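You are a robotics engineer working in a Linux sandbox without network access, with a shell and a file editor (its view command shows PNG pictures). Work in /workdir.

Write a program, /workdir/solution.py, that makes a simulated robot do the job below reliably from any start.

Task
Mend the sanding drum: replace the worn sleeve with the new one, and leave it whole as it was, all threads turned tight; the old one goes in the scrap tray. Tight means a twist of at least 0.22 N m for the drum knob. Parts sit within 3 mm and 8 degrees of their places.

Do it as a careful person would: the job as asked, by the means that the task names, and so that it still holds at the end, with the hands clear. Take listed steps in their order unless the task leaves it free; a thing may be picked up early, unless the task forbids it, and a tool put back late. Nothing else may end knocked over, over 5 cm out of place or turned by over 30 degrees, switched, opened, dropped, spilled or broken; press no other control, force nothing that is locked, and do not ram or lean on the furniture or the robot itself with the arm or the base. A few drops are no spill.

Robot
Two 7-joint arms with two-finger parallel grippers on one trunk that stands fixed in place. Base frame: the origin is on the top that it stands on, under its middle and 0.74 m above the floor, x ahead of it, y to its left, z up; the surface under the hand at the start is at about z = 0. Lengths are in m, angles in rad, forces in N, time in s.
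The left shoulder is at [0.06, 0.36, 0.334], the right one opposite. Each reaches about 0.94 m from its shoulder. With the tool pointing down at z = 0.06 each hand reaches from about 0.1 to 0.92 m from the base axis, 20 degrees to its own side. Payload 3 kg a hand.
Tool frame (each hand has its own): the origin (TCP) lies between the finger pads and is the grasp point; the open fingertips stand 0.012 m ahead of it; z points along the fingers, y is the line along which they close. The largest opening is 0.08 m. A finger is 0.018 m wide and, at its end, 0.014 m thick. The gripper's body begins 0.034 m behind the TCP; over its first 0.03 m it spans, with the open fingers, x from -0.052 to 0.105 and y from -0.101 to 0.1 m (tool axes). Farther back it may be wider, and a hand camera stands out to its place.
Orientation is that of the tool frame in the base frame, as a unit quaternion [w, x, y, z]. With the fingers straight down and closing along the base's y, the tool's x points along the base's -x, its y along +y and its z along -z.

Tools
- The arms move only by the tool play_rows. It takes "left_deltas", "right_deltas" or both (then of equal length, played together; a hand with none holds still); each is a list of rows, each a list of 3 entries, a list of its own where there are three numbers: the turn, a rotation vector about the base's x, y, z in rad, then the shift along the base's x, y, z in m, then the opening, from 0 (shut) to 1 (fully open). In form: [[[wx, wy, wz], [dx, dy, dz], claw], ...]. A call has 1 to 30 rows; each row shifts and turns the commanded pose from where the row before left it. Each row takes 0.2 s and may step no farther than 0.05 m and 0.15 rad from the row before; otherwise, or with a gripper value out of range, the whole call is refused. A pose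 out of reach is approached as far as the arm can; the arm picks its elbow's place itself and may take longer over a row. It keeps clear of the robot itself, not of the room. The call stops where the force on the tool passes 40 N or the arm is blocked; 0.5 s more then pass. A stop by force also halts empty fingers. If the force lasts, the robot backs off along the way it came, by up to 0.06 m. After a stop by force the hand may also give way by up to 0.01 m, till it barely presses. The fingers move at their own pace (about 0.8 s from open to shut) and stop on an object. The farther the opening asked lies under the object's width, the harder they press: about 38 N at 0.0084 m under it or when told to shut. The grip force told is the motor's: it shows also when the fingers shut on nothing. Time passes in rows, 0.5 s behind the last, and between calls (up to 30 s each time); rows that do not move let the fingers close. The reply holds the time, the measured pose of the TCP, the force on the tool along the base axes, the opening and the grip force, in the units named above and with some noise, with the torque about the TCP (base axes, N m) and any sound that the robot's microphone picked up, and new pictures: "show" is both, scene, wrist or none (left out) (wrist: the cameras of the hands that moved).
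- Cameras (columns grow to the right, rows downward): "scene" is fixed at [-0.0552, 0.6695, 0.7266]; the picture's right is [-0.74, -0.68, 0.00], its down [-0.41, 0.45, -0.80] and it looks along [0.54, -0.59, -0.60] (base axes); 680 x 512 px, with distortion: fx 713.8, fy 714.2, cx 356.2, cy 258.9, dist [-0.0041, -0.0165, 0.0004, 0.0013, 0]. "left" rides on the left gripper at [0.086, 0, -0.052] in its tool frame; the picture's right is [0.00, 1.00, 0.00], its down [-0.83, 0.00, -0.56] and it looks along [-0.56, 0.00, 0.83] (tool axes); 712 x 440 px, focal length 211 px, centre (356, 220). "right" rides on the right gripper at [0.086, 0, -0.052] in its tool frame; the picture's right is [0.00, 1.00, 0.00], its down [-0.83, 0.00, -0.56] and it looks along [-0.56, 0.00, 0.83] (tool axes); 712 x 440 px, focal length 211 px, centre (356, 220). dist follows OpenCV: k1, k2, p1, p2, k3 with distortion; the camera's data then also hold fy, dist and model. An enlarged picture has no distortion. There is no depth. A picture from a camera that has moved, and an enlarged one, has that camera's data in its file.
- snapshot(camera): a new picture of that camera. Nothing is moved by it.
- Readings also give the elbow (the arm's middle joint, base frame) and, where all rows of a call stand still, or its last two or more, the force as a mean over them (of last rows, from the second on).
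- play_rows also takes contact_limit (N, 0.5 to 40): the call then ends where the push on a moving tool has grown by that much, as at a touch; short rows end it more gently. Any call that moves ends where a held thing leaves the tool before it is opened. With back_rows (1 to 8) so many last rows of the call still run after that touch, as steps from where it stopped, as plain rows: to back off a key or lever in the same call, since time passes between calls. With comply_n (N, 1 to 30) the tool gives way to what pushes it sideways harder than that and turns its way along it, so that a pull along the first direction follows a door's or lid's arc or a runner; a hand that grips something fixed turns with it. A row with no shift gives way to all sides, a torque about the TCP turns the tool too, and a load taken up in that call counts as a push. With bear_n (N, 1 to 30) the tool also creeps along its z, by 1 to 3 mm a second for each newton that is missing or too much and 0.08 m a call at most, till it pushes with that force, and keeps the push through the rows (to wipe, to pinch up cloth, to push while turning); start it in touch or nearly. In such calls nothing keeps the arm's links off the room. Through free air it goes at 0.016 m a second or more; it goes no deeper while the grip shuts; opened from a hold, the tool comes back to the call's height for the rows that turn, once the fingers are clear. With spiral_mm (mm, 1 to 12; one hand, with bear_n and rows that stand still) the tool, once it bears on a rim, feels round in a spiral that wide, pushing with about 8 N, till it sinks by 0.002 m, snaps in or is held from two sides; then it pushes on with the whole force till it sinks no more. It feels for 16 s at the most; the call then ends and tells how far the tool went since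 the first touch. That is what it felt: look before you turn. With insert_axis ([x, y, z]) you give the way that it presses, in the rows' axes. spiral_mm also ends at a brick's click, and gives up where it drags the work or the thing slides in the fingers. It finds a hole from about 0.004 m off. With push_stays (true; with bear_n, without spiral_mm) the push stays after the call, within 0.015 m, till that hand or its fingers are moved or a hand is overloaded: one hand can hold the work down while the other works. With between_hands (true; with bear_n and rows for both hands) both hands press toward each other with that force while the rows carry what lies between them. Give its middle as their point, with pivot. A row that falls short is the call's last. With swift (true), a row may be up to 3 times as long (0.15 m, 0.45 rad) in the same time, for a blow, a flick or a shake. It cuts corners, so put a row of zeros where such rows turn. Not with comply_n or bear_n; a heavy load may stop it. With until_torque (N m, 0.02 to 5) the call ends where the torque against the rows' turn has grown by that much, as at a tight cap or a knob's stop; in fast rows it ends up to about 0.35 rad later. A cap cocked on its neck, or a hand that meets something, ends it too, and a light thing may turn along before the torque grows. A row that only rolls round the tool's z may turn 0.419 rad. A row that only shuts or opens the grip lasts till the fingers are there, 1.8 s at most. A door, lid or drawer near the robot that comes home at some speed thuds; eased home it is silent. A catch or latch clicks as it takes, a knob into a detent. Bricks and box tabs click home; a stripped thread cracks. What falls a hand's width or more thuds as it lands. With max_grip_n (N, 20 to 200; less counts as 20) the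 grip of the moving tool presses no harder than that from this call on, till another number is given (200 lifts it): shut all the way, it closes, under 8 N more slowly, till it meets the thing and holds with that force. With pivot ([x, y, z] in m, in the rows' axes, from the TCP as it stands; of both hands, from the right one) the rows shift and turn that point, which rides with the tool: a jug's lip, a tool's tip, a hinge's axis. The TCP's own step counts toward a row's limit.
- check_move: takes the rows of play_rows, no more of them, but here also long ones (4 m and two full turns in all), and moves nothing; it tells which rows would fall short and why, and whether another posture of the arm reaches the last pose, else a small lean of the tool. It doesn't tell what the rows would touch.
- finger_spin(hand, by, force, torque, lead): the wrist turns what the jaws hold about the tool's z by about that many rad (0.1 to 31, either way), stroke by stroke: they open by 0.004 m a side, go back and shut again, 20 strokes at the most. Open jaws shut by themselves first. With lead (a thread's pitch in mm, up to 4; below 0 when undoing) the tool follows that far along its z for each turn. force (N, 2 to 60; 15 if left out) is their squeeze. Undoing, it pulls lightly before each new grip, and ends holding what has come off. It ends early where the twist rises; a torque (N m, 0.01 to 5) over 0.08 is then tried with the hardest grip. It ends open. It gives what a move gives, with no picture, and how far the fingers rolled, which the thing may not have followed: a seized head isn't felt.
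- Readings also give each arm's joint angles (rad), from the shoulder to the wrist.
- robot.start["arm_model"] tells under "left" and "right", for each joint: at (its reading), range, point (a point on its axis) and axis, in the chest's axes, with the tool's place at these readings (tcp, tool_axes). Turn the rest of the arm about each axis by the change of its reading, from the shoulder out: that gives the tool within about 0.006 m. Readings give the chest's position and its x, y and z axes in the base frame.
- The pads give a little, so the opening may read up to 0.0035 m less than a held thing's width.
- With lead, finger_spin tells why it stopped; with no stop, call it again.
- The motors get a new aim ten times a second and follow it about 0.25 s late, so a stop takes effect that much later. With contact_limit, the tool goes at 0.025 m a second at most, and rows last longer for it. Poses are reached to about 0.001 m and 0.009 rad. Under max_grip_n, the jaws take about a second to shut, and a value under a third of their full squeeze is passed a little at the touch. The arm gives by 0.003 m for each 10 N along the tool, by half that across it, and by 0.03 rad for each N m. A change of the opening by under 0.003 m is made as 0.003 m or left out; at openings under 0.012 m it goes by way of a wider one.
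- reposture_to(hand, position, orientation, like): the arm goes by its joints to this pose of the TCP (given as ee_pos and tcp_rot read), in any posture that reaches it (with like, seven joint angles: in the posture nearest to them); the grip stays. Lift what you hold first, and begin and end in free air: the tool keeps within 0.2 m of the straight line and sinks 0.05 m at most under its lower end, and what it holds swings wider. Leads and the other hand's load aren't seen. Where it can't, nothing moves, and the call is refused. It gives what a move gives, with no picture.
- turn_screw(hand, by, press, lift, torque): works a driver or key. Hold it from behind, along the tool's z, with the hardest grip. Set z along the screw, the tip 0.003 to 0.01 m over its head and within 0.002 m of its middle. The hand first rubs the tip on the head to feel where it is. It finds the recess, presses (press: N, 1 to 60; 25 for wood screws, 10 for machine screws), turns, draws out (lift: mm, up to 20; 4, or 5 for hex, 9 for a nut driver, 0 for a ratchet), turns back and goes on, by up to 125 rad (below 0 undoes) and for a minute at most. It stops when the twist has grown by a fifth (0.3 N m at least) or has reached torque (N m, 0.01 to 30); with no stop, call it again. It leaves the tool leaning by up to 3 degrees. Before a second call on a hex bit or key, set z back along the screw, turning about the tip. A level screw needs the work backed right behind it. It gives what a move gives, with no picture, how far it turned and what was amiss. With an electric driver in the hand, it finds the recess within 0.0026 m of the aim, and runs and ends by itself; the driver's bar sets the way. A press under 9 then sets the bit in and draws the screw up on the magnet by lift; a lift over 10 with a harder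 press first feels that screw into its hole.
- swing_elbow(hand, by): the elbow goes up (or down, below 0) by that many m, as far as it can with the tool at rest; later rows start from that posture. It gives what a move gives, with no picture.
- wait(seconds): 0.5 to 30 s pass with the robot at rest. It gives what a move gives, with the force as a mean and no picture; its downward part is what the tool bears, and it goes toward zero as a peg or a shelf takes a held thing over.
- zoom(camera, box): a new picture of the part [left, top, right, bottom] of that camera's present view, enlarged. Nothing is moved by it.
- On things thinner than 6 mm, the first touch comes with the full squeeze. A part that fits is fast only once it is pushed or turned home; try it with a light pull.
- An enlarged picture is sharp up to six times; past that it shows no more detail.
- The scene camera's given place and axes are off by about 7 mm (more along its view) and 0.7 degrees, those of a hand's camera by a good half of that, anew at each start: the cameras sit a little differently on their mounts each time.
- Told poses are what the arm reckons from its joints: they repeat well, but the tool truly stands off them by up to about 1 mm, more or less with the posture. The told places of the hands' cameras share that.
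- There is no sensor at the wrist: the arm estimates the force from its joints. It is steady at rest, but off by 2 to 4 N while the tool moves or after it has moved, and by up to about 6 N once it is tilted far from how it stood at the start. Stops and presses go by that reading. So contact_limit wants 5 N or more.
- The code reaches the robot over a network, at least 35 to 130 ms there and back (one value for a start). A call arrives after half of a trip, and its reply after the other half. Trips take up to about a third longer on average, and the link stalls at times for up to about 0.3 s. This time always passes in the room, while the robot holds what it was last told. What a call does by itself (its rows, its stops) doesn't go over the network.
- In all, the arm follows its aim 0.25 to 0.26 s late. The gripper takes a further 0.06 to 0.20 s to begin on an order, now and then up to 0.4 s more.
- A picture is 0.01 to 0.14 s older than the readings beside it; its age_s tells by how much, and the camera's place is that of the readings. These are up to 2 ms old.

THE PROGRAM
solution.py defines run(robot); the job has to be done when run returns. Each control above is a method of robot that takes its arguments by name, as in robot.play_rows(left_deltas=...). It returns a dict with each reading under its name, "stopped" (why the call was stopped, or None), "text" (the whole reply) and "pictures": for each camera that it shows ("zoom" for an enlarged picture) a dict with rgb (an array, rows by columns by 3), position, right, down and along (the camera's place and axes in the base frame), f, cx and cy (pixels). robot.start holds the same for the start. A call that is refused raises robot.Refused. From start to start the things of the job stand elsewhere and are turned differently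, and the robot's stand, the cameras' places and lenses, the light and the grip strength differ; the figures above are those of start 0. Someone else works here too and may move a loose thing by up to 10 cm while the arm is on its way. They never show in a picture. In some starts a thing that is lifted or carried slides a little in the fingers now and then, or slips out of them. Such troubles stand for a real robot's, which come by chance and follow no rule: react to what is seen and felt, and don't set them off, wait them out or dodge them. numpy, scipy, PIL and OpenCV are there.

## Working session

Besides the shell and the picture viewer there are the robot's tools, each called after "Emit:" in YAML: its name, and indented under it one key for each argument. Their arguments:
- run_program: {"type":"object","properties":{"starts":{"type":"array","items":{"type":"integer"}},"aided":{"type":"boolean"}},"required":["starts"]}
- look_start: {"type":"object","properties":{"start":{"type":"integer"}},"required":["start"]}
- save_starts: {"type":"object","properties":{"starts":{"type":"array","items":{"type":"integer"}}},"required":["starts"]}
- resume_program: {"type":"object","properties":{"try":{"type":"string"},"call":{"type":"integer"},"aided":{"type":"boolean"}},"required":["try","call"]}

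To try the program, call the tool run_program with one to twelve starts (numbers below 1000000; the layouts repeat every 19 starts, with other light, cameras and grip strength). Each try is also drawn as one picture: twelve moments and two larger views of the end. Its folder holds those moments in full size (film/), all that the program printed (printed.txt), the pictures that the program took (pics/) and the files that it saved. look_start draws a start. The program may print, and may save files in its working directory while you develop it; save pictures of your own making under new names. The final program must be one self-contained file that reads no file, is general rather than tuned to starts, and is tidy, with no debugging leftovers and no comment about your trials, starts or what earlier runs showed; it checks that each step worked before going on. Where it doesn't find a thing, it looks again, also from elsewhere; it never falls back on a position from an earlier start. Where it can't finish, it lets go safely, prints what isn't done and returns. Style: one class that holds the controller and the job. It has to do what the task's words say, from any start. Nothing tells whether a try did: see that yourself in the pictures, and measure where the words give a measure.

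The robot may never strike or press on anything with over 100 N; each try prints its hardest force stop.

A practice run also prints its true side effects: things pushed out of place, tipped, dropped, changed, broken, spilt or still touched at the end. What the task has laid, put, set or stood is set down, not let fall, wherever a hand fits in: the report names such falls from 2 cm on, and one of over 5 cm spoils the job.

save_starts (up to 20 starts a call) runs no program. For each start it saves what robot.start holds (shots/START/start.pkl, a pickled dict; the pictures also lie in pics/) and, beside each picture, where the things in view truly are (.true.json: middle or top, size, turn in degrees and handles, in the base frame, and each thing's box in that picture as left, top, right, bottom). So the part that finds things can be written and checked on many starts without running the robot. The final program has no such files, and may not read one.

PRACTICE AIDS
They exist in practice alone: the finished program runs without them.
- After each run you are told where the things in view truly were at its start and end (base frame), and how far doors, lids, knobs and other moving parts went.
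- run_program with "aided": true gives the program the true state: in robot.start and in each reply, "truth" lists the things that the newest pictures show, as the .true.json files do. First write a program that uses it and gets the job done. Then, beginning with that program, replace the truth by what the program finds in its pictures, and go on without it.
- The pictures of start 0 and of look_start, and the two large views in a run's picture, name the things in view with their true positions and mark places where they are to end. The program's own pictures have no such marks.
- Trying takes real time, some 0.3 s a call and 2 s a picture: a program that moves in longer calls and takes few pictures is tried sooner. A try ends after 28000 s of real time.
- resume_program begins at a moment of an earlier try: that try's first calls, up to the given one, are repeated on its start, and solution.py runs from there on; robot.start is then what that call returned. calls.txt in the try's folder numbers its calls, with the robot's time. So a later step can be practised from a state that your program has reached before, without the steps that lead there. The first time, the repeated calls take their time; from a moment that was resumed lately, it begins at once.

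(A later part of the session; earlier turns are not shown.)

View /tmp/m.png

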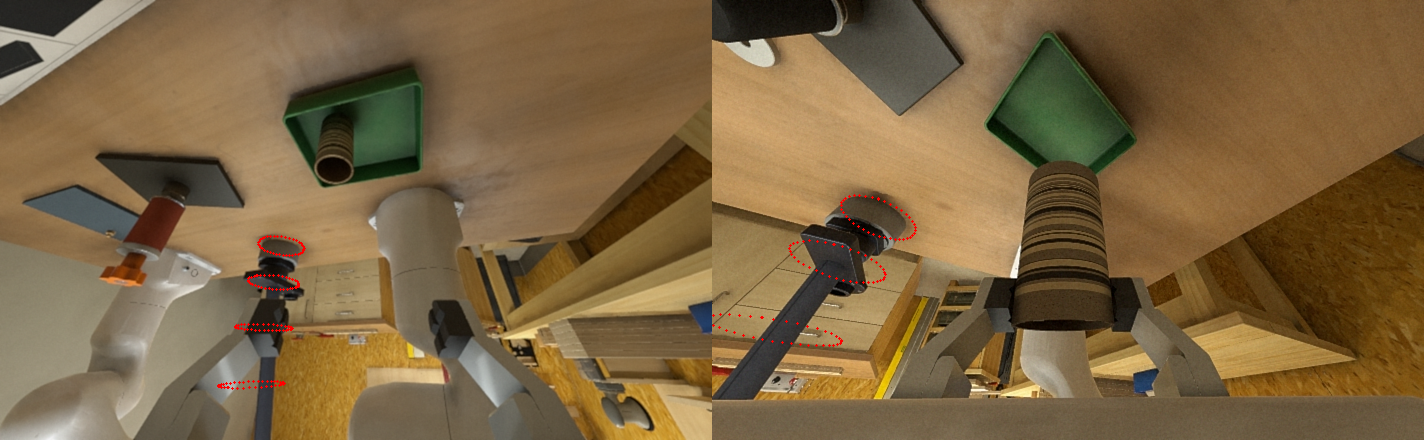

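```bash
cd /workdir; wc -l dev/main.py; sed -n 1,420p dev/main.py
```

```text
1073 dev/main.py
"""Mend a sanding drum: swap its worn sleeve for the new one and screw it together again.

Poses are 4x4 matrices in the base frame. A part's pose lies at its middle, with z along its axis.
"""
from functools import partial
from itertools import product
from types import SimpleNamespace

import cv2
import numpy as np
from scipy.optimize import least_squares
from scipy.spatial import cKDTree
from scipy.spatial.transform import Rotation

X, Y, Z = np.eye(3)
DOWN = np.diag([-1.0, 1.0, -1.0])
SIDE = {'left': 1, 'right': -1}
KNOB, DISC, WORN, NEW, SPINDLE = 'knob', 'clamp disc', 'worn sleeve', 'new sleeve', 'spindle'
LEAFLET, BASE, TRAY, BOARD = 'leaflet', 'drum base', 'scrap tray', 'spares board'
DRUM, TABLE = 'drum', 'table'

# prisms: (radius, depth of six lobes, low z, high z, radius of a ring on the end faces)
# seat: height of the middle on the drum; perches: how much higher it may get caught
# grasp: z of the grasp point; squeeze: most grip force
# rests: (tilt at rest, greatest tilt from which it falls there); hue: least share of its own colour
SLEEVE = dict(prisms=[(0.021, 0, -0.038, 0.038, 0.0193)], seat=0.09, perches=[0.073], grasp=0.031, squeeze=20,
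              rests=[(0, 0.2), (np.pi / 2, np.pi)])
PARTS = {
    KNOB: SimpleNamespace(prisms=[(0.0171, 0.0028, 0.0045, 0.0185, 0.007), (0.009, 0, -0.0185, 0.0045, 0.004)],
                          seat=0.1545, perches=[], grasp=0.0115, squeeze=200, hue=0.4,
                          rests=[(0, 0.12), (1.25, 2.0), (np.pi, np.pi)]),
    DISC: SimpleNamespace(prisms=[(0.0217, 0, -0.004, 0.004, 0.0048)], seat=0.132, perches=[0.015], grasp=0.0092,
                          squeeze=200, hue=0.45, rests=[(0, 0.9), (0.4, 0.9), (1.3, np.pi)]),
    WORN: SimpleNamespace(hue=0.33, **SLEEVE),
    NEW: SimpleNamespace(hue=0.05, **SLEEVE),
    SPINDLE: SimpleNamespace(prisms=[(0.004, 0, 0.025, 0.0495, 0.003), (0.019, 0, -0.048, 0.025, 0.0173)],
                             seat=0.1, perches=[], hue=0.4, rests=[]),
}
# Length, width and height; of the leaflet, the strip along its foot.
FIXTURES = {LEAFLET: (0.43, 0.04, 0), BASE: (0.17, 0.11, 0.012), TRAY: (0.15, 0.12, 0.035), BOARD: (0.16, 0.16, 0.009)}
TRAY_FLOOR = 0.004
STUD_TOP = 0.15
PITCH_MM = 1.25
TIGHT = 0.35        # twist given to the knob, N m
OPENING = 0.058     # between the open fingers
HOVER = 0.06        # height over a grasp from which the part is looked at
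HEADROOM = 0.28     # greatest height of the TCP
BARRED = 100        # cost of a pose that can't be taken
ROUNDS = 14         # most goes at one step of the job
SCALE = 4000        # pixels per metre in a close-up
CELL = 0.004        # cell size of the map of the table


def unit(vector):
    return vector / np.maximum(np.linalg.norm(vector, axis=-1, keepdims=True), 1e-12)


def wrap(angle):
    return (angle + np.pi) % (2 * np.pi) - np.pi


def turn(vector):
    return Rotation.from_rotvec(vector).as_matrix()


def angles(rotation):
    return Rotation.from_matrix(rotation).as_rotvec()


def frame(position, rotation=np.eye(3)):
    pose = np.zeros(np.broadcast_shapes(np.shape(position)[:-1], rotation.shape[:-2]) + (4, 4))
    pose[..., :3, :3], pose[..., :3, 3], pose[..., 3, 3] = rotation, position, 1
    return pose


def apply(pose, points):
    """Points moved by the pose; with several poses, by each of them."""
    if np.ndim(points) == 1:
        return pose[..., :3, :3] @ points + pose[..., :3, 3]
    return points @ np.swapaxes(pose[..., :3, :3], -1, -2) + pose[..., None, :3, 3]


def raised(pose, height):
    return frame(Z * height) @ pose


def tilt(pose):
    return np.arccos(np.clip(pose[..., 2, 2], -1, 1))


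def yaw(tool):
    return np.arctan2(-tool[..., 0, 1], tool[..., 1, 1])


def righting(axis):
    """The shortest turn that takes the axis to the vertical."""
    return turn(unit(np.cross(axis, Z) + 1e-9 * X) * np.arccos(np.clip(axis[2], -1, 1)))


def headings(count, first=0.0):
    return turn(np.outer(first + np.arange(count) * 2 * np.pi / count, Z))


def attitudes(turns, leans):
    """Tool orientations: pointing down, leant about its y by each lean, then turned by each turn."""
    return (turns[:, None] @ turn(np.outer(leans, Y)) @ DOWN).reshape(-1, 3, 3)


def grid(xs, ys, zs):
    return np.array(list(product(xs, ys, zs)), float)


def balls(points, radius):
    return np.c_[points, np.full(len(points), radius)]


MAP = np.stack(np.meshgrid(np.arange(-0.1, 0.76, CELL), np.arange(-0.7, 0.7, CELL), 0, indexing='ij'), -1)[:, :, 0]
# The open hand as balls in the tool frame: fingertips, which may graze, fingers, body, camera and wrist.
HAND = np.vstack([
    balls(grid((-0.009, 0.009), (-0.043, -0.029, 0.029, 0.043), [0.012]), -0.002),
    balls(grid((-0.009, 0.009), (-0.045, -0.03, 0.03, 0.045), (0, -0.012)), 0.001),
    balls(grid((-0.009, 0.009), (-0.056, 0.056), [-0.024]), 0.001),
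    balls(grid(np.linspace(-0.052, 0.035, 4), np.linspace(-0.1, 0.1, 9), (-0.034, -0.07, -0.105)), 0.002),
    balls(grid((0.07, 0.105), (-0.04, 0, 0.04), (-0.034, -0.08)), 0.002),
    balls(grid([0], [0], (-0.14, -0.2, -0.25)), 0.055),
])


class DrumMender:
    """Controller and job. A step that goes wrong raises RuntimeError and is taken up again."""

    def __init__(self, robot):
        self.robot = robot
        self.now = dict(robot.start)
        self.arms = robot.start['arm_model']
        self.random = np.random.default_rng(0)
        self.hand = 'right'
        self.claw = {hand: 1.0 for hand in SIDE}
        self.camera = {hand: self.as_view(robot.start['pictures'][hand], np.linalg.inv(self.tool(hand)))
                       for hand in SIDE}
        self.mount = {hand: np.eye(4) for hand in SIDE}     # correction of each camera's place
        self.wood = {}                                      # colour of the table in each camera
        self.fixtures = {}
        self.parts = {}                                     # poses of the parts that lie at a known place
        self.held = None
        self.hold = None                                    # pose of the held part in the tool frame
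        self.setbacks = 0
        self.failed = {hand: [] for hand in SIDE}           # tool poses that went wrong in this step

    # ------------------------------------------------------------------ readings and arm model

    def call(self, control, **arguments):
        reply = getattr(self.robot, control)(**arguments)
        self.now.update(reply)
        return reply

    def tool(self, hand=None):
        hand = hand or self.hand
        rotation = Rotation.from_quat(np.roll(self.now[hand + '_tcp_rot'], -1)).as_matrix()
        return frame(self.now[hand + '_ee_pos'], rotation)

    def width(self):
        return self.now[self.hand + '_grip_width']

    def shoulder(self, hand):
        return np.add(self.arms[hand]['point'][0], self.now['chest position'])[:2]

    def chain(self, hand, joints):
        """Joint points, joint axes and tool pose for each row of joint angles."""
        arm = self.arms[hand]
        pose = frame(np.tile(self.now['chest position'], (len(joints), 1)))
        points, axes = [], []
        for point, axis, angle in zip(np.array(arm['point']), unit(np.array(arm['axis'])), (joints - arm['at']).T):
            points.append(apply(pose, point))
            axes.append(pose[:, :3, :3] @ axis)
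            rotation = turn(np.outer(angle, axis))
            pose = pose @ frame(point - rotation @ point, rotation)
        return np.stack(points, 1), np.stack(axes, 1), pose @ frame(arm['tcp'], np.transpose(arm['tool_axes']))

    def solve(self, hand, tools, joints=None):
        """Joint angles for the tool poses, elbow up and upper arm unrolled, and whether each is reached."""
        low, high = np.transpose(self.arms[hand]['range'])
        if joints is None:
            bearing = np.angle((apply(tools, -0.2 * Z)[:, :2] - self.shoulder(hand)) @ [1, 1j])
            middle = (low[6] + high[6]) / 2
            joints = np.tile([0, -0.2, 0, 2.3, 0, 1.0, 0], (len(tools), 1))
            joints[:, 0] = -SIDE[hand] * bearing
            joints[:, 6] = middle + wrap(SIDE[hand] * (yaw(tools) - bearing) - middle)
        for _ in range(16):
            points, axes, at = self.chain(hand, joints)
            miss = np.c_[tools[:, :3, 3] - at[:, :3, 3],
                         0.3 * angles(tools[:, :3, :3] @ np.swapaxes(at[:, :3, :3], 1, 2))]
            slope = np.dstack([np.cross(axes, at[:, None, :3, 3] - points), 0.3 * axes])
            slope[:, 2] = 0
            step = (slope @ np.linalg.solve(np.swapaxes(slope, 1, 2) @ slope + 1e-4 * np.eye(6), miss[..., None]))[..., 0]
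            joints = np.clip(joints + step / np.maximum(1, np.abs(step).max(1, keepdims=True) / 0.4), low, high)
        return joints, np.linalg.norm(miss, axis=1) < 0.002

    # ------------------------------------------------------------------ room to move

    def leaflet_face(self):
        """Frame at the middle of the leaflet's foot: y out of its face, z up along it."""
        return self.fixtures[LEAFLET] @ frame(Y * FIXTURES[LEAFLET][1] / 2, turn(X * np.pi / 6))

    def obstacles(self, hand):
        """Blocks and cylinders, as (pose, half sizes, whether round)."""
        other = 'left' if hand == 'right' else 'right'
        found = [(frame([*self.shoulder(side), 0]), (0.135, 0.135, 0.42), True) for side in SIDE]
        found += [(np.eye(4), (0.09, 0.09, 1), True), (frame([*self.shoulder(other), 0.5]), (0.18, 0.18, 0.24), True)]
        if hand == self.hand:       # else the other hand makes way first
            found.append((frame(apply(self.tool(other), -0.14 * Z)), (0.13, 0.13, 0.16), True))
        for name, pose in self.fixtures.items():
            length, width, height = FIXTURES[name]
            if name == LEAFLET:
                found.append((self.leaflet_face() @ frame([0, -0.1, 0.153]), (length / 2, 0.1, 0.153), False))
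                found.append((frame(X * (pose[0, 3] + 1.18)), (1, 2, 2), False))
            elif name == TRAY:
                for side in (-0.5, 0.5):
                    found.append((pose @ frame(X * side * length), (0.004, width / 2, height), False))
                    found.append((pose @ frame(Y * side * width), (length / 2, 0.004, height), False))
            else:
                found.append((pose, (length / 2, width / 2, height), False))
        for name, pose in self.parts.items():
            for radius, lobe, low, high, _ in PARTS[name].prisms:
                found.append((pose @ frame(Z * (low + high) / 2), (radius + lobe, radius + lobe, (high - low) / 2), True))
        return found

    def gaps(self, hand, points):
        """Distances of the points from each obstacle, along a new first axis."""
        gaps = []
        for pose, half, is_round in self.obstacles(hand):
            x, y, z = np.moveaxis(np.abs(apply(np.linalg.inv(pose), points)), -1, 0)
            if is_round:
                x, y = np.hypot(x, y), 0 * y
            over = np.stack([x - half[0], y - half[1], z - half[2]])
            gaps.append(np.linalg.norm(np.maximum(over, 0), axis=0) + np.minimum(over.max(axis=0), 0))
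        return np.array(gaps)

    @staticmethod
    def rims(name):
        """Points round the edges of the part, in its own frame."""
        return np.vstack([headings(24)[:, :, 0] * (radius + lobe / 2) + Z * z
                          for radius, lobe, low, high, _ in PARTS[name].prisms for z in (low, high)])

    def size(self, name):
        return np.linalg.norm(self.rims(name), axis=1).max()

    def foot(self, name, pose):
        """How far the part reaches below its middle."""
        return -np.min(self.rims(name) @ pose[2, :3])

    def rate(self, hand, tools, seeds=None, laden=False, margin=0.1):
        """Cost of each tool pose, by how near it comes to obstacles and joint limits; and its joint angles."""
        joints, reached = self.solve(hand, tools, seeds)
        low, high = np.transpose(self.arms[hand]['range'])
        slack = np.min([*(joints - low).T, *(high - joints).T, joints[:, 3] - 0.35], axis=0)
        fair = reached & (slack > margin) & (tools[:, 2, 3] < HEADROOM + 0.001)
        costs = np.full(len(tools), 10.0 * BARRED)
        if fair.any():
            body = np.vstack([HAND, balls(apply(self.hold, self.rims(self.held)[::2]), 0.002)]) if laden else HAND
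            links = self.chain(hand, joints[fair])[0]
            forearm = links[:, 5:6] + (links[:, 3:4] - links[:, 5:6]) * [[0], [0.3]]
            points = np.hstack([apply(tools[fair], body[:, :3]), forearm])
            gaps = (np.vstack([self.gaps(hand, points), points[None, ..., 2]]) - np.r_[body[:, 3], 0.065, 0.065]).min(axis=2)
            costs[fair] = (2 * np.exp(-np.maximum(gaps, 0) / 0.01).sum(axis=0) + 2 * np.exp(-np.maximum(slack[fair], 0) / 0.2)
                           + 12 * np.clip(0.35 - joints[fair, 5], 0, 0.4) + BARRED * (gaps.min(axis=0) < 0))
        for pose in self.failed[hand]:
            near = np.linalg.norm(tools[:, :2, 3] - pose[:2, 3], axis=1) < 0.05
            costs += 5 * (near & (np.sum(tools[:, :3, :3] * pose[:3, :3], axis=(1, 2)) > 2.8))
        return costs, joints

    def rate_descent(self, hand, tools, height):
        """Like rate, for poses that are entered from that height above."""
        costs, joints = self.rate(hand, tools)
        for share in (0.5, 1):
            fair = costs < BARRED
            if fair.any():
                costs[fair] = np.maximum(costs[fair], self.rate(hand, raised(tools[fair], share * height), joints[fair])[0])
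        costs += 1.5 * (np.pi - tilt(tools)) ** 2 + 4 * np.abs(tools[:, 2, 1])
        return costs + self.whim(0.4, len(tools)), joints

    def whim(self, amount, count=None):
        """Random cost that grows with each setback, so that what failed is tried another way."""
        return self.random.uniform(0, amount * self.setbacks, count)

    # ------------------------------------------------------------------ moving

    def play(self, rows, **options):
        """Play (turn, shift) rows with the working hand; tells whether they were stopped."""
        rows = [[list(map(float, spin)), list(map(float, shift)), self.claw[self.hand]] for spin, shift in rows]
        return self.after_move(self.call('play_rows', **{self.hand + '_deltas': rows}, **options))

    def after_move(self, reply):
        stopped = reply['stopped'] or ''
        if self.held and (self.width() < 0.012 or 'left the tool' in stopped):
            name, self.held = self.held, None
            self.grip(OPENING)
            raise RuntimeError(f'the {name} slipped out of the fingers')
        return bool(stopped)

    def move(self, goal, touch=None):
        """Go straight to the pose. With touch (N) it stops at that push, and tells whether it did."""
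        start = self.tool()
        spin, shift = angles(goal[:3, :3] @ start[:3, :3].T), goal[:3, 3] - start[:3, 3]
        count = int(np.clip(max(np.linalg.norm(shift) / (0.004 if touch else 0.02), np.linalg.norm(spin) / 0.1), 0, 29)) + 1
        stopped = self.play([(spin / count, shift / count)] * count, **({'contact_limit': touch} if touch else {}))
        if not (stopped and touch) and np.linalg.norm(self.tool()[:3, 3] - goal[:3, 3]) > 0.008:
            raise self.failure(goal, 'the hand did not get where it was sent')
        return stopped

    def failure(self, pose, reason):
        self.failed[self.hand].append(pose)
        return RuntimeError(reason)

    def settle(self, goal, touch=None):
        """Like move, but corrects what the arm falls short."""
        for _ in range(5):
            miss = np.linalg.inv(goal) @ self.tool()
            if np.linalg.norm(miss[:3, 3]) < 0.0007 and np.linalg.norm(angles(miss[:3, :3])) < 0.01:
                break
            if self.move(goal, touch):
                return True
        return False

    def grip(self, opening, **options):
        self.claw[self.hand] = opening / 0.08
        self.play([(0 * Z, 0 * Z)] * 2, **options)

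    def route(self, goal):
        """Poses and joint angles of the best clear way to over the goal, the wrist well out from the shoulder."""
        hand, start = self.hand, self.tool()
        first, last = np.array(self.now[hand + '_joint angles']), self.solve(hand, goal[None])[0][0]
        share = np.linspace(0, 1, 41)[:, None]
        seeds = first + share * (last - first)
        rotations = self.chain(hand, seeds)[2][:, :3, :3]
        rotations[-1] = goal[:3, :3]
        here, there = (apply(pose, -0.2 * Z)[:2] - self.shoulder(hand) for pose in (start, goal))
        wrist = here + share * (there - here)
        reach = np.linalg.norm(wrist, axis=1, keepdims=True)
        track = self.shoulder(hand) + wrist * np.maximum(1, min(0.35, *reach[[0, -1], 0]) / reach)
        track += 0.2 * rotations[:, :2, 2]
        options = []
        for least in np.linspace(0.12, HEADROOM, 7):
            heights = np.linspace(*np.clip([start[2, 3], goal[2, 3]], least, HEADROOM), len(track))
            path = frame(np.c_[track, heights], rotations)
            costs, joints = self.rate(hand, path, seeds, laden=bool(self.held), margin=-1)
            cramped = np.argmin(costs[:10] >= BARRED)       # a cramped start is left at the greatest height
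            price = 40 - 50 * least if cramped else (8 if self.held else 2) * least
            options.append((costs[cramped:].max() + price + self.whim(0.2), path, joints))
        cost, path, joints = min(options, key=lambda option: option[0])
        if cost >= BARRED:
            raise self.failure(goal, 'there is no clear way')
        return path, joints

    def travel(self, goal):
        """Go up as far as clears everything, across and down."""
        path, joints = self.route(goal)
        if abs(path[0, 2, 3] - self.tool()[2, 3]) > 0.003:
            self.move(raised(self.tool(), path[0, 2, 3] - self.tool()[2, 3]))
        length = np.linalg.norm(np.diff(path[:, :3, 3], axis=0), axis=1).sum()
        change = np.abs(joints[-1] - joints[0])
        if length < 0.12 and change[2] < 0.15 and change.max() < 0.5:
            if goal[2, 3] < path[-1, 2, 3] - 0.003:
                self.move(path[-1])
        else:
            count = int(max(length / 0.16, change[2] / 0.25, change[4] / 0.6)) + 1
            for leg in np.array_split(np.arange(1, len(path)), count):
                self.follow(path[leg], joints[leg[-1]])
        self.move(goal)

    def follow(self, path, joints):
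        """Go by the joints to the end of the path or, where that is refused, along it."""
        orientation = np.roll(Rotation.from_matrix(path[-1, :3, :3]).as_quat(), 1)
        try:
            reply = self.call('reposture_to', hand=self.hand, position=path[-1, :3, 3].tolist(),
                              orientation=orientation.tolist(), like=joints.tolist())
        except self.robot.Refused:
            for pose in path[::-5][::-1]:
                self.move(pose)
        else:
            if self.after_move(reply):
                raise self.failure(path[-1], 'the arm was stopped on its way')

    def go_to_best(self, tools, prices):
        costs = self.rate(self.hand, tools, laden=bool(self.held))[0] + prices + self.whim(0.2, len(tools))
        if costs.min() >= BARRED:
            raise RuntimeError('the hand has no room there')
        self.travel(tools[costs.argmin()])

    def go_look(self, target, offset, heading=None):
        """Go where the target lies at that offset in the tool frame, turned to the heading if there is room."""
        heading = yaw(self.tool()) if heading is None else heading
        rotations = attitudes(headings(24, heading), np.arange(-0.6, 0.61, 0.2))
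        tools = frame(target - rotations @ offset, rotations)
        self.go_to_best(tools, 4 * (np.pi - tilt(tools)) + 0.6 * np.abs(wrap(yaw(tools) - heading)))

    def rest(self):
        """Take the working hand out to its own side."""
        x, y = self.shoulder(self.hand)
        self.go_to_best(frame([x + 0.19, y + 0.28 * SIDE[self.hand], 0.26], attitudes(headings(12), [0])), 0)

    def use(self, hand):
        if hand != self.hand:
            self.rest()
            self.hand = hand

    # ------------------------------------------------------------------ pictures

    @staticmethod
    def as_view(picture, shift):
        """A picture with the place and projection matrix of its camera, moved by shift."""
        f = picture['f']
        lens = np.array([[f, 0, picture['cx'] - 0.5], [0, f, picture['cy'] - 0.5], [0, 0, 1]])
        axes = np.array([picture['right'], picture['down'], picture['along']])
        return SimpleNamespace(rgb=np.asarray(picture['rgb'], np.float32), lens=lens @ axes @ shift[:3, :3].T,
                               eye=apply(shift, np.array(picture['position'])))

    def picture(self, box=None):
        """A new view from the working hand's camera: the whole, or the box enlarged."""
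        if box is None:
```

```bash
cd /workdir; sed -n 420,780p dev/main.py
```

```text
        if box is None:
            picture = self.call('snapshot', camera=self.hand)['pictures'][self.hand]
        else:
            picture = self.call('zoom', camera=self.hand, box=box)['pictures']['zoom']
        return self.as_view(picture, self.tool() @ self.mount[self.hand] @ np.linalg.inv(self.tool()))

    @staticmethod
    def project(view, points):
        rays = (points - view.eye) @ view.lens.T
        return rays[..., :2] / np.maximum(rays[..., 2:], 1e-3)

    @staticmethod
    def tint(rgb, blur=0.7, floor=8):
        """Log ratios of red and of blue to green, and log brightness."""
        red, green, blue = np.moveaxis(np.log(cv2.GaussianBlur(rgb, (0, 0), blur) + floor), -1, 0)
        return np.stack([red - green, blue - green, green], -1)

    def coloured(self, name, view):
        """Which pixels have the thing's colour, judged against the wood of the table."""
        red, blue, light = np.moveaxis(self.tint(view.rgb) - self.wood[self.hand], -1, 0)
        green, slate = (red < -0.42) & (blue < 0.15), (red < -0.27) & (blue > 0.33)
        grey = (red < -0.06) & (blue > 0.12) & ~green & ~slate
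        orange = (red > 0.2) & (red + 0.6 * blue < 0.33)
        return {KNOB: orange, DISC: grey & (light > -0.55), WORN: (np.abs(red) < 0.14) & (np.abs(blue) < 0.25),
                NEW: red + 0.6 * blue > 0.33, SPINDLE: light < -0.5, LEAFLET: grey | orange,
                BASE: grey & (light < 0.1), TRAY: green, BOARD: slate}[name]

    def close_up(self, target, radius):
        """Zoom in on a ball round the target; None if that is out of the picture."""
        camera, middle = self.camera[self.hand], apply(np.linalg.inv(self.tool()), target)
        size = camera.rgb.shape[1::-1]
        spot = self.project(camera, middle)
        if np.any(spot < 15) or np.any(spot + 15 > size):
            return None
        rim = self.project(camera, middle + radius * headings(12)[:, 0] @ righting(unit(middle - camera.eye)))
        box = np.clip([rim.min(axis=0) - 4, rim.max(axis=0) + 4], 0, size)
        return self.face(self.picture(box.astype(int).ravel().tolist()), target, radius)

    def face(self, view, target, radius):
        """Warp a view to look straight at the target, and index its edges by place and direction."""
        along = unit(target - view.eye)
        right = unit(np.cross(view.lens[1], along))
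        f, half = SCALE * np.linalg.norm(target - view.eye), int(radius * SCALE)
        lens = np.array([[f, 0, half], [0, f, half], [0, 0, 1]]) @ [right, np.cross(along, right), along]
        rgb = cv2.warpPerspective(view.rgb, lens @ np.linalg.inv(view.lens), (2 * half, 2 * half),
                                  borderMode=cv2.BORDER_REPLICATE)
        tint = self.tint(rgb, blur=1.2, floor=25)
        du, dv = (cv2.Sobel(tint, cv2.CV_32F, i, 1 - i) * [150, 150, 200] for i in (1, 0))
        v, u = np.nonzero(cv2.Canny(du.astype(np.int16), dv.astype(np.int16), 10, 20, L2gradient=True))
        course = 8 * np.exp(1j * np.angle(-np.sum((du[v, u] + 1j * dv[v, u]) ** 2, axis=1)))
        edges = np.vstack([np.c_[u, v, course.real, course.imag], [-99, -99, 0, 0]])
        return SimpleNamespace(rgb=rgb, lens=lens, eye=view.eye, edges=cKDTree(edges))

    @staticmethod
    def outline(name, eye):
        """Points and directions of the part's edges that show from the eye, all in the part's frame."""
        angle = np.linspace(0, 2 * np.pi, 120, endpoint=False)
        outward = np.c_[np.cos(angle), np.sin(angle), 0 * angle]
        pieces = []
        for radius, lobe, low, high, ring in PARTS[name].prisms:
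            wall = outward * (radius + lobe * np.cos(6 * angle))[:, None]
            along = unit(np.roll(wall, -1, 0) - np.roll(wall, 1, 0))
            front = np.sum(np.cross(along, Z) * (eye - wall), axis=1) > 0
            for z, shows in ((high, eye[2] > high), (low, eye[2] < low)):
                pieces.append(np.c_[wall + Z * z, along][front | shows][::1 + int(0.02 / radius)])
                if shows:
                    pieces.append(np.c_[outward * ring + Z * z, np.cross(Z, outward)][::1 + int(0.03 / ring)])
            for point in wall[front != np.roll(front, 1)]:
                pieces += [np.r_[point + Z * z, Z][None] for z in np.arange(low + 0.001, high, 0.002)]
        points, tangents = np.hsplit(np.vstack(pieces), 2)
        rays = points[:, None] + unit(eye - points)[:, None] * np.arange(0.001, 0.08, 0.002)[:, None]
        distance, bearing = np.hypot(rays[..., 0], rays[..., 1]), np.arctan2(rays[..., 1], rays[..., 0])
        hidden = np.zeros(len(points), bool)
        for radius, lobe, low, high, _ in PARTS[name].prisms:
            inside = distance < radius + lobe * np.cos(6 * bearing) - 0.0003
            hidden |= np.any(inside & (rays[..., 2] > low) & (rays[..., 2] < high), axis=1)
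        return points[~hidden], tangents[~hidden]

    def fit(self, view, name, guess, shift, lean):
        """Score (0 to 1) and pose, near the guess, at which the part's outline lies best on the view's edges."""
        spread = np.r_[shift, shift, min(shift, 0.004), lean, lean, 0.3 * (name == KNOB)]

        def posed(steps):
            steps = steps * spread
            rotations = guess[:3, :3] @ turn(steps[:, 3:] * (X + Y)) @ turn(steps[:, 3:] * Z)
            return frame(guess[:3, 3] + steps[:, :3], rotations)

        def pixels(steps, points):
            return self.project(view, apply(posed(steps), points))

        def visible(steps):
            return self.outline(name, apply(np.linalg.inv(posed(steps)[0]), view.eye))

        def match(steps, points, tangents, reach):
            at = pixels(steps, points)
            along = unit(pixels(steps, points + 1e-4 * tangents) - at) @ [1, 1j]
            key = np.dstack([at, 8 * (along ** 2).real, 8 * (along ** 2).imag])
            gap, index = view.edges.query(key, distance_upper_bound=3 * reach)
            normal = np.dstack([-along.imag, along.real])
            miss = np.sum((view.edges.data[index % view.edges.n, :2] - at) * normal, axis=2)
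            return np.exp(-0.5 * (gap / reach) ** 2), miss, normal

        def best(steps, weight, count):
            return steps[np.argsort(0.004 * np.sum(steps ** 2, axis=1) - weight.mean(axis=1))[:count]]

        steps = self.random.normal(size=(1500, 6)) * np.linspace(0, 1.3, 1500)[:, None]
        points, tangents = visible(steps[:1])
        few = 1 + len(points) // 50
        steps = best(steps, match(steps, points[::few], tangents[::few], 7)[0], 30)
        for reach, count in zip((10, 7, 7, 5, 4, 3, 3, 2.5, 2.5, 2.5), (30, 30, 20, 12, 8, 4, 2, 1, 1, 1)):
            weight, miss, normal = match(steps, points, tangents, reach)
            at = pixels(steps, points)
            slope = np.dstack([np.sum((pixels(steps + 0.01 * e, points) - at) * normal, axis=2) / 0.01 for e in np.eye(6)])
            weighted = np.swapaxes(slope * weight[..., None], 1, 2)
            pull = weighted @ miss[..., None] - 10 * steps[..., None]
            steps = steps + np.linalg.solve(weighted @ slope + 10 * np.eye(6), pull)[..., 0]
            steps = best(steps, match(steps, points, tangents, reach)[0], count)
            if count <= 4:
                points, tangents = visible(steps[:1])
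        area = np.zeros(view.rgb.shape[:2], np.uint8)
        cv2.fillConvexPoly(area, cv2.convexHull(pixels(steps, points)[0].astype(np.int32)), 1)
        own_colour = np.sum(self.coloured(name, view) * area) > PARTS[name].hue * area.sum()
        tracked_tube = name in (WORN, NEW) and (name == self.held or name in self.parts)    # may be seen end on
        return match(steps, points, tangents, 2.5)[0].mean() * (own_colour or tracked_tube), posed(steps)[0]

    def sight(self, name, guesses, shift=0.004, lean=0.05):
        """Zoom in on where the part is guessed to be; its pose, or None if it isn't there."""
        view = self.close_up(guesses[0][:3, 3], self.size(name) + 0.004 + 3 * shift)
        if view is None:
            return None
        fits = [self.fit(view, name, guess, shift, lean) for guess in guesses]
        for wider in (1, 2):
            score, pose = max(fits, key=lambda entry: entry[0])
            if score < 0.7:
                fits.append(self.fit(view, name, pose if wider == 1 else guesses[0], 0.004 * wider, 0.1))
        score, pose = max(fits, key=lambda entry: entry[0])
        return pose if score > 0.5 else None

    # ------------------------------------------------------------------ the map of the table

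    def on_map(self, view, image, height):
        """The image as it falls on a level plane; NaN where the view doesn't reach."""
        u, v = np.moveaxis(self.project(view, MAP + Z * height).astype(np.float32), -1, 0)
        return cv2.remap(image.astype(np.float32), u, v, cv2.INTER_NEAREST, borderValue=(np.nan,) * 3)

    def printed(self, view):
        """Map cells at which the view shows the leaflet, whose pictures are not the things themselves."""
        if LEAFLET not in self.fixtures:
            return np.zeros(MAP.shape[:2], bool)
        to_face = np.linalg.inv(self.leaflet_face())
        eye, cells = apply(to_face, view.eye), apply(to_face, MAP)
        hit = eye + (cells - eye) * eye[1] / np.maximum(eye[1] - cells[..., 1:2], 1e-6)
        return (cells[..., 1] < 0) & (np.abs(hit[..., 0]) < 0.225) & (hit[..., 2] < 0.32)

    @staticmethod
    def contrast(marks, length, width, heading, band=0.016):
        """For each map cell: how much fuller of marks a rectangle's border is there than the band round it."""
        count = int((np.hypot(length, width) / 2 + band) / CELL)
        span = np.arange(-count, count + 1) * CELL
        x, y = np.meshgrid(span, span, indexing='ij')
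        local = (x + 1j * y) * np.exp(-1j * heading)
        along, across = np.abs(local.real) - length / 2, np.abs(local.imag) - width / 2
        out = np.maximum(along, across)
        border, ring = (out <= 0) & (out > -1.5 * band), (out > 0) & (out <= band)
        ends, sides = ring & (along > across), ring & (along <= across)
        kernel = border / border.sum() - 0.3 * ends / ends.sum() - 0.7 * sides / sides.sum()
        return cv2.filter2D(marks, -1, kernel, borderType=cv2.BORDER_REPLICATE)

    def map_fixtures(self, views, names=FIXTURES):
        """Note where each fixture is that the views show well; tells which ones those were."""
        seen = []
        for name in names:
            length, width, height = FIXTURES[name]
            layers = np.array([self.on_map(view, self.coloured(name, view), 0.75 * height) for view in views])
            if name != LEAFLET:
                layers[[self.printed(view) for view in views] & np.isfinite(layers)] = 0
            marks = (np.nansum(layers, axis=0) + 0.005) / (np.isfinite(layers).sum(axis=0) + 0.01)
            near = np.linalg.norm(MAP - self.fixtures[name][:3, 3], axis=2) < 0.16 if name in self.fixtures else 1
            found = []
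            for heading in np.radians(np.arange(60, 121, 3) if name == LEAFLET else np.arange(0, 180, 5)):
                score = self.contrast(marks, length, width, heading) * near
                cell = np.unravel_index(score.argmax(), score.shape)
                found.append((score[cell], frame(MAP[cell], turn(Z * heading))))
            score, pose = max(found, key=lambda entry: entry[0])
            if score > (0.6 if name in self.fixtures else 0.4):
                self.fixtures[name] = pose
                seen.append(name)
        return seen

    def blobs(self, name, view):
        """The likeliest places of a loose part in the view."""
        marks = self.coloured(name, view).astype(np.float32)
        if name == WORN:
            light = self.tint(view.rgb, blur=0.5)[..., 2].copy()
            rough = cv2.blur(np.abs(light - cv2.medianBlur(light, 5)), (5, 5))
            marks *= np.clip(rough / 0.04, 0, 1) ** 2
        marks = np.nan_to_num(self.on_map(view, marks, 0.02)) * ~self.printed(view)
        score = self.contrast(marks, 0.04, 0.04, 0, band=0.03)
        weights = marks / np.linalg.norm(MAP - view.eye, axis=2) ** 3 + 1e-9
        for _ in range(3):
            if score.max() < 0.15:
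                return
            point = MAP[np.unravel_index(score.argmax(), score.shape)]
            for _ in range(3):
                near = np.linalg.norm(MAP - point, axis=2) < 1.6 * self.size(name)
                point = np.average(MAP[near], axis=0, weights=weights[near])
                score[near] = 0
            yield point + Z * 0.02

    def resting_poses(self, name, eye, point):
        """The ways a part can lie on the table where the line of sight through the point meets it."""
        poses = []
        for lie, _ in PARTS[name].rests:
            for rotation in headings(10 if np.sin(lie) > 0.1 else 1) @ turn(Y * lie):
                height = self.foot(name, rotation) + 0.004
                poses.append(frame(eye + (point - eye) * (height - eye[2]) / (point[2] - eye[2]), rotation))
        return poses

    # ------------------------------------------------------------------ finding parts

    @staticmethod
    def on_drum(pose):
        return pose[2, 3] > 0.075

    def note(self, name, pose):
        """Remember where a part is. What sits on the drum moves together."""
        if name != KNOB and pose[2, 2] < -0.5:
            pose = pose @ frame(0 * Z, DOWN)
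        if tilt(pose) < 0.07:
            pose = frame(pose[:3, 3], righting(pose[:3, 2]) @ pose[:3, :3])
        self.parts[name] = raised(pose, max(0, self.foot(name, pose) - pose[2, 3]))
        if self.on_drum(pose) and tilt(pose) < 0.07:
            self.parts.setdefault(SPINDLE, frame(Z * PARTS[SPINDLE].seat))
            for other in filter(self.on_drum, self.parts.values()):
                other[:2, 3] = pose[:2, 3]

    def see(self, name):
        """Look at a part where it is thought to be, and return its pose."""
        pose = self.sight(name, [self.parts[name]])
        if pose is None:
            self.search(name)
            raise RuntimeError(f'the {name} was not where it was expected')
        self.note(name, pose)
        return self.parts[name]

    def search_drum(self, name, heading):
        """Look whether the part sits on the drum, home or perched higher up, wherever that now stands."""
        self.go_look(self.fixtures[BASE][:3, 3], [0.02, 0, 0.27], heading)
        self.map_fixtures([self.picture()], [BASE])
        self.go_look(self.fixtures[BASE][:3, 3] + Z * STUD_TOP, [0.06 if self.held else 0.02, 0, 0.1], heading)
        for height in PARTS[name].seat + np.array([0, *PARTS[name].perches]):
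            pose = self.sight(name, [raised(self.fixtures[BASE], height + dz) for dz in (0, 0.007)], 0.008, 0.08)
            if pose is not None:
                return pose
        return None

    def search_table(self, name, target, heading):
        """Look whether the part lies anywhere in view from over the target; a second view must agree."""
        self.go_look(np.array([*target, 0]), [-0.03, 0, 0.26], heading)
        view, heading = self.picture(), yaw(self.tool())
        self.map_fixtures([view], [BASE, TRAY, BOARD])
        finds = [self.sight(name, self.resting_poses(name, view.eye, point), 0.008, 0.15)
                 for point in self.blobs(name, view)]
        for pose in finds:
            if pose is not None and self.off_spindle(pose) > 0.03:
                self.go_look(pose[:3, 3], [0, 0, 0.19], heading + 1.5 * self.random.choice([-1, 1]))
                pose = self.sight(name, [pose], 0.005, 0.1)
                if pose is not None and pose[2, 3] - self.foot(name, pose) < 0.025:
                    return pose
        return None

    def off_spindle(self, pose):
        return np.linalg.norm(pose[:2, 3] - self.parts.get(SPINDLE, self.fixtures[BASE])[:2, 3])

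    def search(self, name):
        """Look for a part from one place after another, beginning near the hand."""
        first = int(self.off_spindle(self.parts.pop(name, self.tool())) > 0.04)
        here, drum = self.tool()[:2, 3], self.fixtures[BASE][:2, 3]
        looks = [partial(self.search_drum, name, heading) for heading in (0, 1.3, -1.3)]
        if PARTS[name].rests:
            places = [(here, 0), (here, 1.5), (here, -1.5), (drum + [0.1, 0.3], 0.5), (drum + [0.1, -0.3], -0.5),
                      (drum - [0.15, 0], 2.2), (drum - [0.15, 0], -2.2)]
            table = [partial(self.search_table, name, *place) for place in places]
            looks = table[:first] + looks[:1] + table[first:3] + looks[1:] + table[3:]
        for look in looks:
            try:
                pose = look()
            except (RuntimeError, self.robot.Refused):
                continue
            if pose is not None:
                return self.note(name, pose)
        raise RuntimeError(f'the {name} is nowhere to be seen')

    def calibrate(self):
        """Find how the working hand's camera truly sits, from the bearings of the mounted knob."""
        hand, face = self.hand, Z * PARTS[KNOB].prisms[0][3]
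        top = np.r_[self.parts[KNOB][:2, 3], PARTS[KNOB].seat] + face
        bearing = np.angle((top[:2] - self.shoulder(hand)) @ [1, 1j])
        self.mount[hand] = np.eye(4)
        to_tool, seen = [], []
        for heading, offset in ((-1.3, (0.08, 0, 0.09)), (-1.3, (0, 0, 0.045)), (0, (0.05, 0.07, 0.08)),
                                (0, (0.08, 0, 0.05)), (1.3, (0.05, -0.07, 0.08)), (1.3, (0, 0, 0.045))):
            self.go_look(top, offset, bearing + heading)
            pose = self.sight(KNOB, [self.parts[KNOB]], shift=0.006)
            if pose is None:
                raise RuntimeError('the knob went out of sight')
            to_tool.append(np.linalg.inv(self.tool()))
            seen.append(apply(to_tool[-1] @ pose, face))
        to_tool, seen, eye = np.array(to_tool), np.array(seen), self.camera[hand].eye

        def mount(values):
            return frame(eye + values[:3], turn(values[3:6])) @ frame(-eye)

        def misses(values):
            rays = unit(seen - eye) @ mount(values)[:3, :3].T
            aside = np.cross(rays, apply(to_tool, top + np.r_[values[6:], 0]) - eye - values[:3])
            return np.r_[aside.ravel() / 0.0002, values[:3] / 0.005, values[3:6] / 0.008]

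        result = least_squares(misses, np.zeros(8), x_scale=0.001)
        if np.abs(result.fun).max() > 6:
            raise RuntimeError('the views of the knob do not agree')
        self.mount[hand] = mount(result.x)
        self.see(KNOB)

    # ------------------------------------------------------------------ planning

    def grasps(self, name, leans):
        """Tool poses that take the part, and the part's pose in each with the grasped end up."""
        pose = self.parts[name]
        lying, by_hub = abs(pose[2, 2]) < 0.6, name == KNOB and tilt(pose) > 2
        if abs(pose[2, 2]) < 0.995:
            rolls = turn(np.outer((0, -0.25, 0.25) if lying else [0], pose[:3, 2]))
            turns = np.vstack(rolls[:, None] @ headings(12 if name == KNOB else 2, np.arctan2(pose[1, 2], pose[0, 2])))
        else:
            turns = headings(24, yaw(pose))
        rotations = attitudes(turns, leans)
        tools, holds = [], []
        for end in [pose] if name == KNOB else [pose, pose @ frame(0 * Z, DOWN)]:
            ahead = rotations[by_hub | (rotations[:, :, 2] @ end[:3, 2] < 0.35)]
            tools.append(frame(apply(end, Z * (-0.008 if by_hub else PARTS[name].grasp)) + Z * 0.005 * lying, ahead))
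            tips = apply(tools[-1], HAND[:8, :3])[..., 2].min(axis=1, initial=1)
            tools[-1][:, 2, 3] += np.maximum(pose[2, 3] - self.foot(name, pose) + 0.001 - tips, 0)
            holds.append(np.linalg.inv(tools[-1]) @ end)
        return np.vstack(tools), np.vstack(holds)

    @staticmethod
    def unsteadiness(name, holds):
        """How likely the part is to shift as the fingers shut: 0 where they meet it squarely."""
        closing = holds[:, 1, :3]
        on_lobes = np.cos(3 * np.arctan2(closing[:, 1], closing[:, 0])) ** 2 * (name == KNOB)
        return 8 * np.abs(closing[:, 2]) + 1.5 * on_lobes

    def spots(self, hand, place):
        """Points to set a part down on, and a price for each."""
        drum = self.fixtures[BASE][:3, 3]
        if place == DRUM:
            return self.parts[SPINDLE][None, :3, 3] * (X + Y), np.zeros(1)
        if place == TRAY:
            points = apply(self.fixtures[TRAY], grid((-0.025, 0, 0.025), (-0.012, 0, 0.012), [TRAY_FLOOR]))
            prices = np.zeros(len(points))
        else:
```

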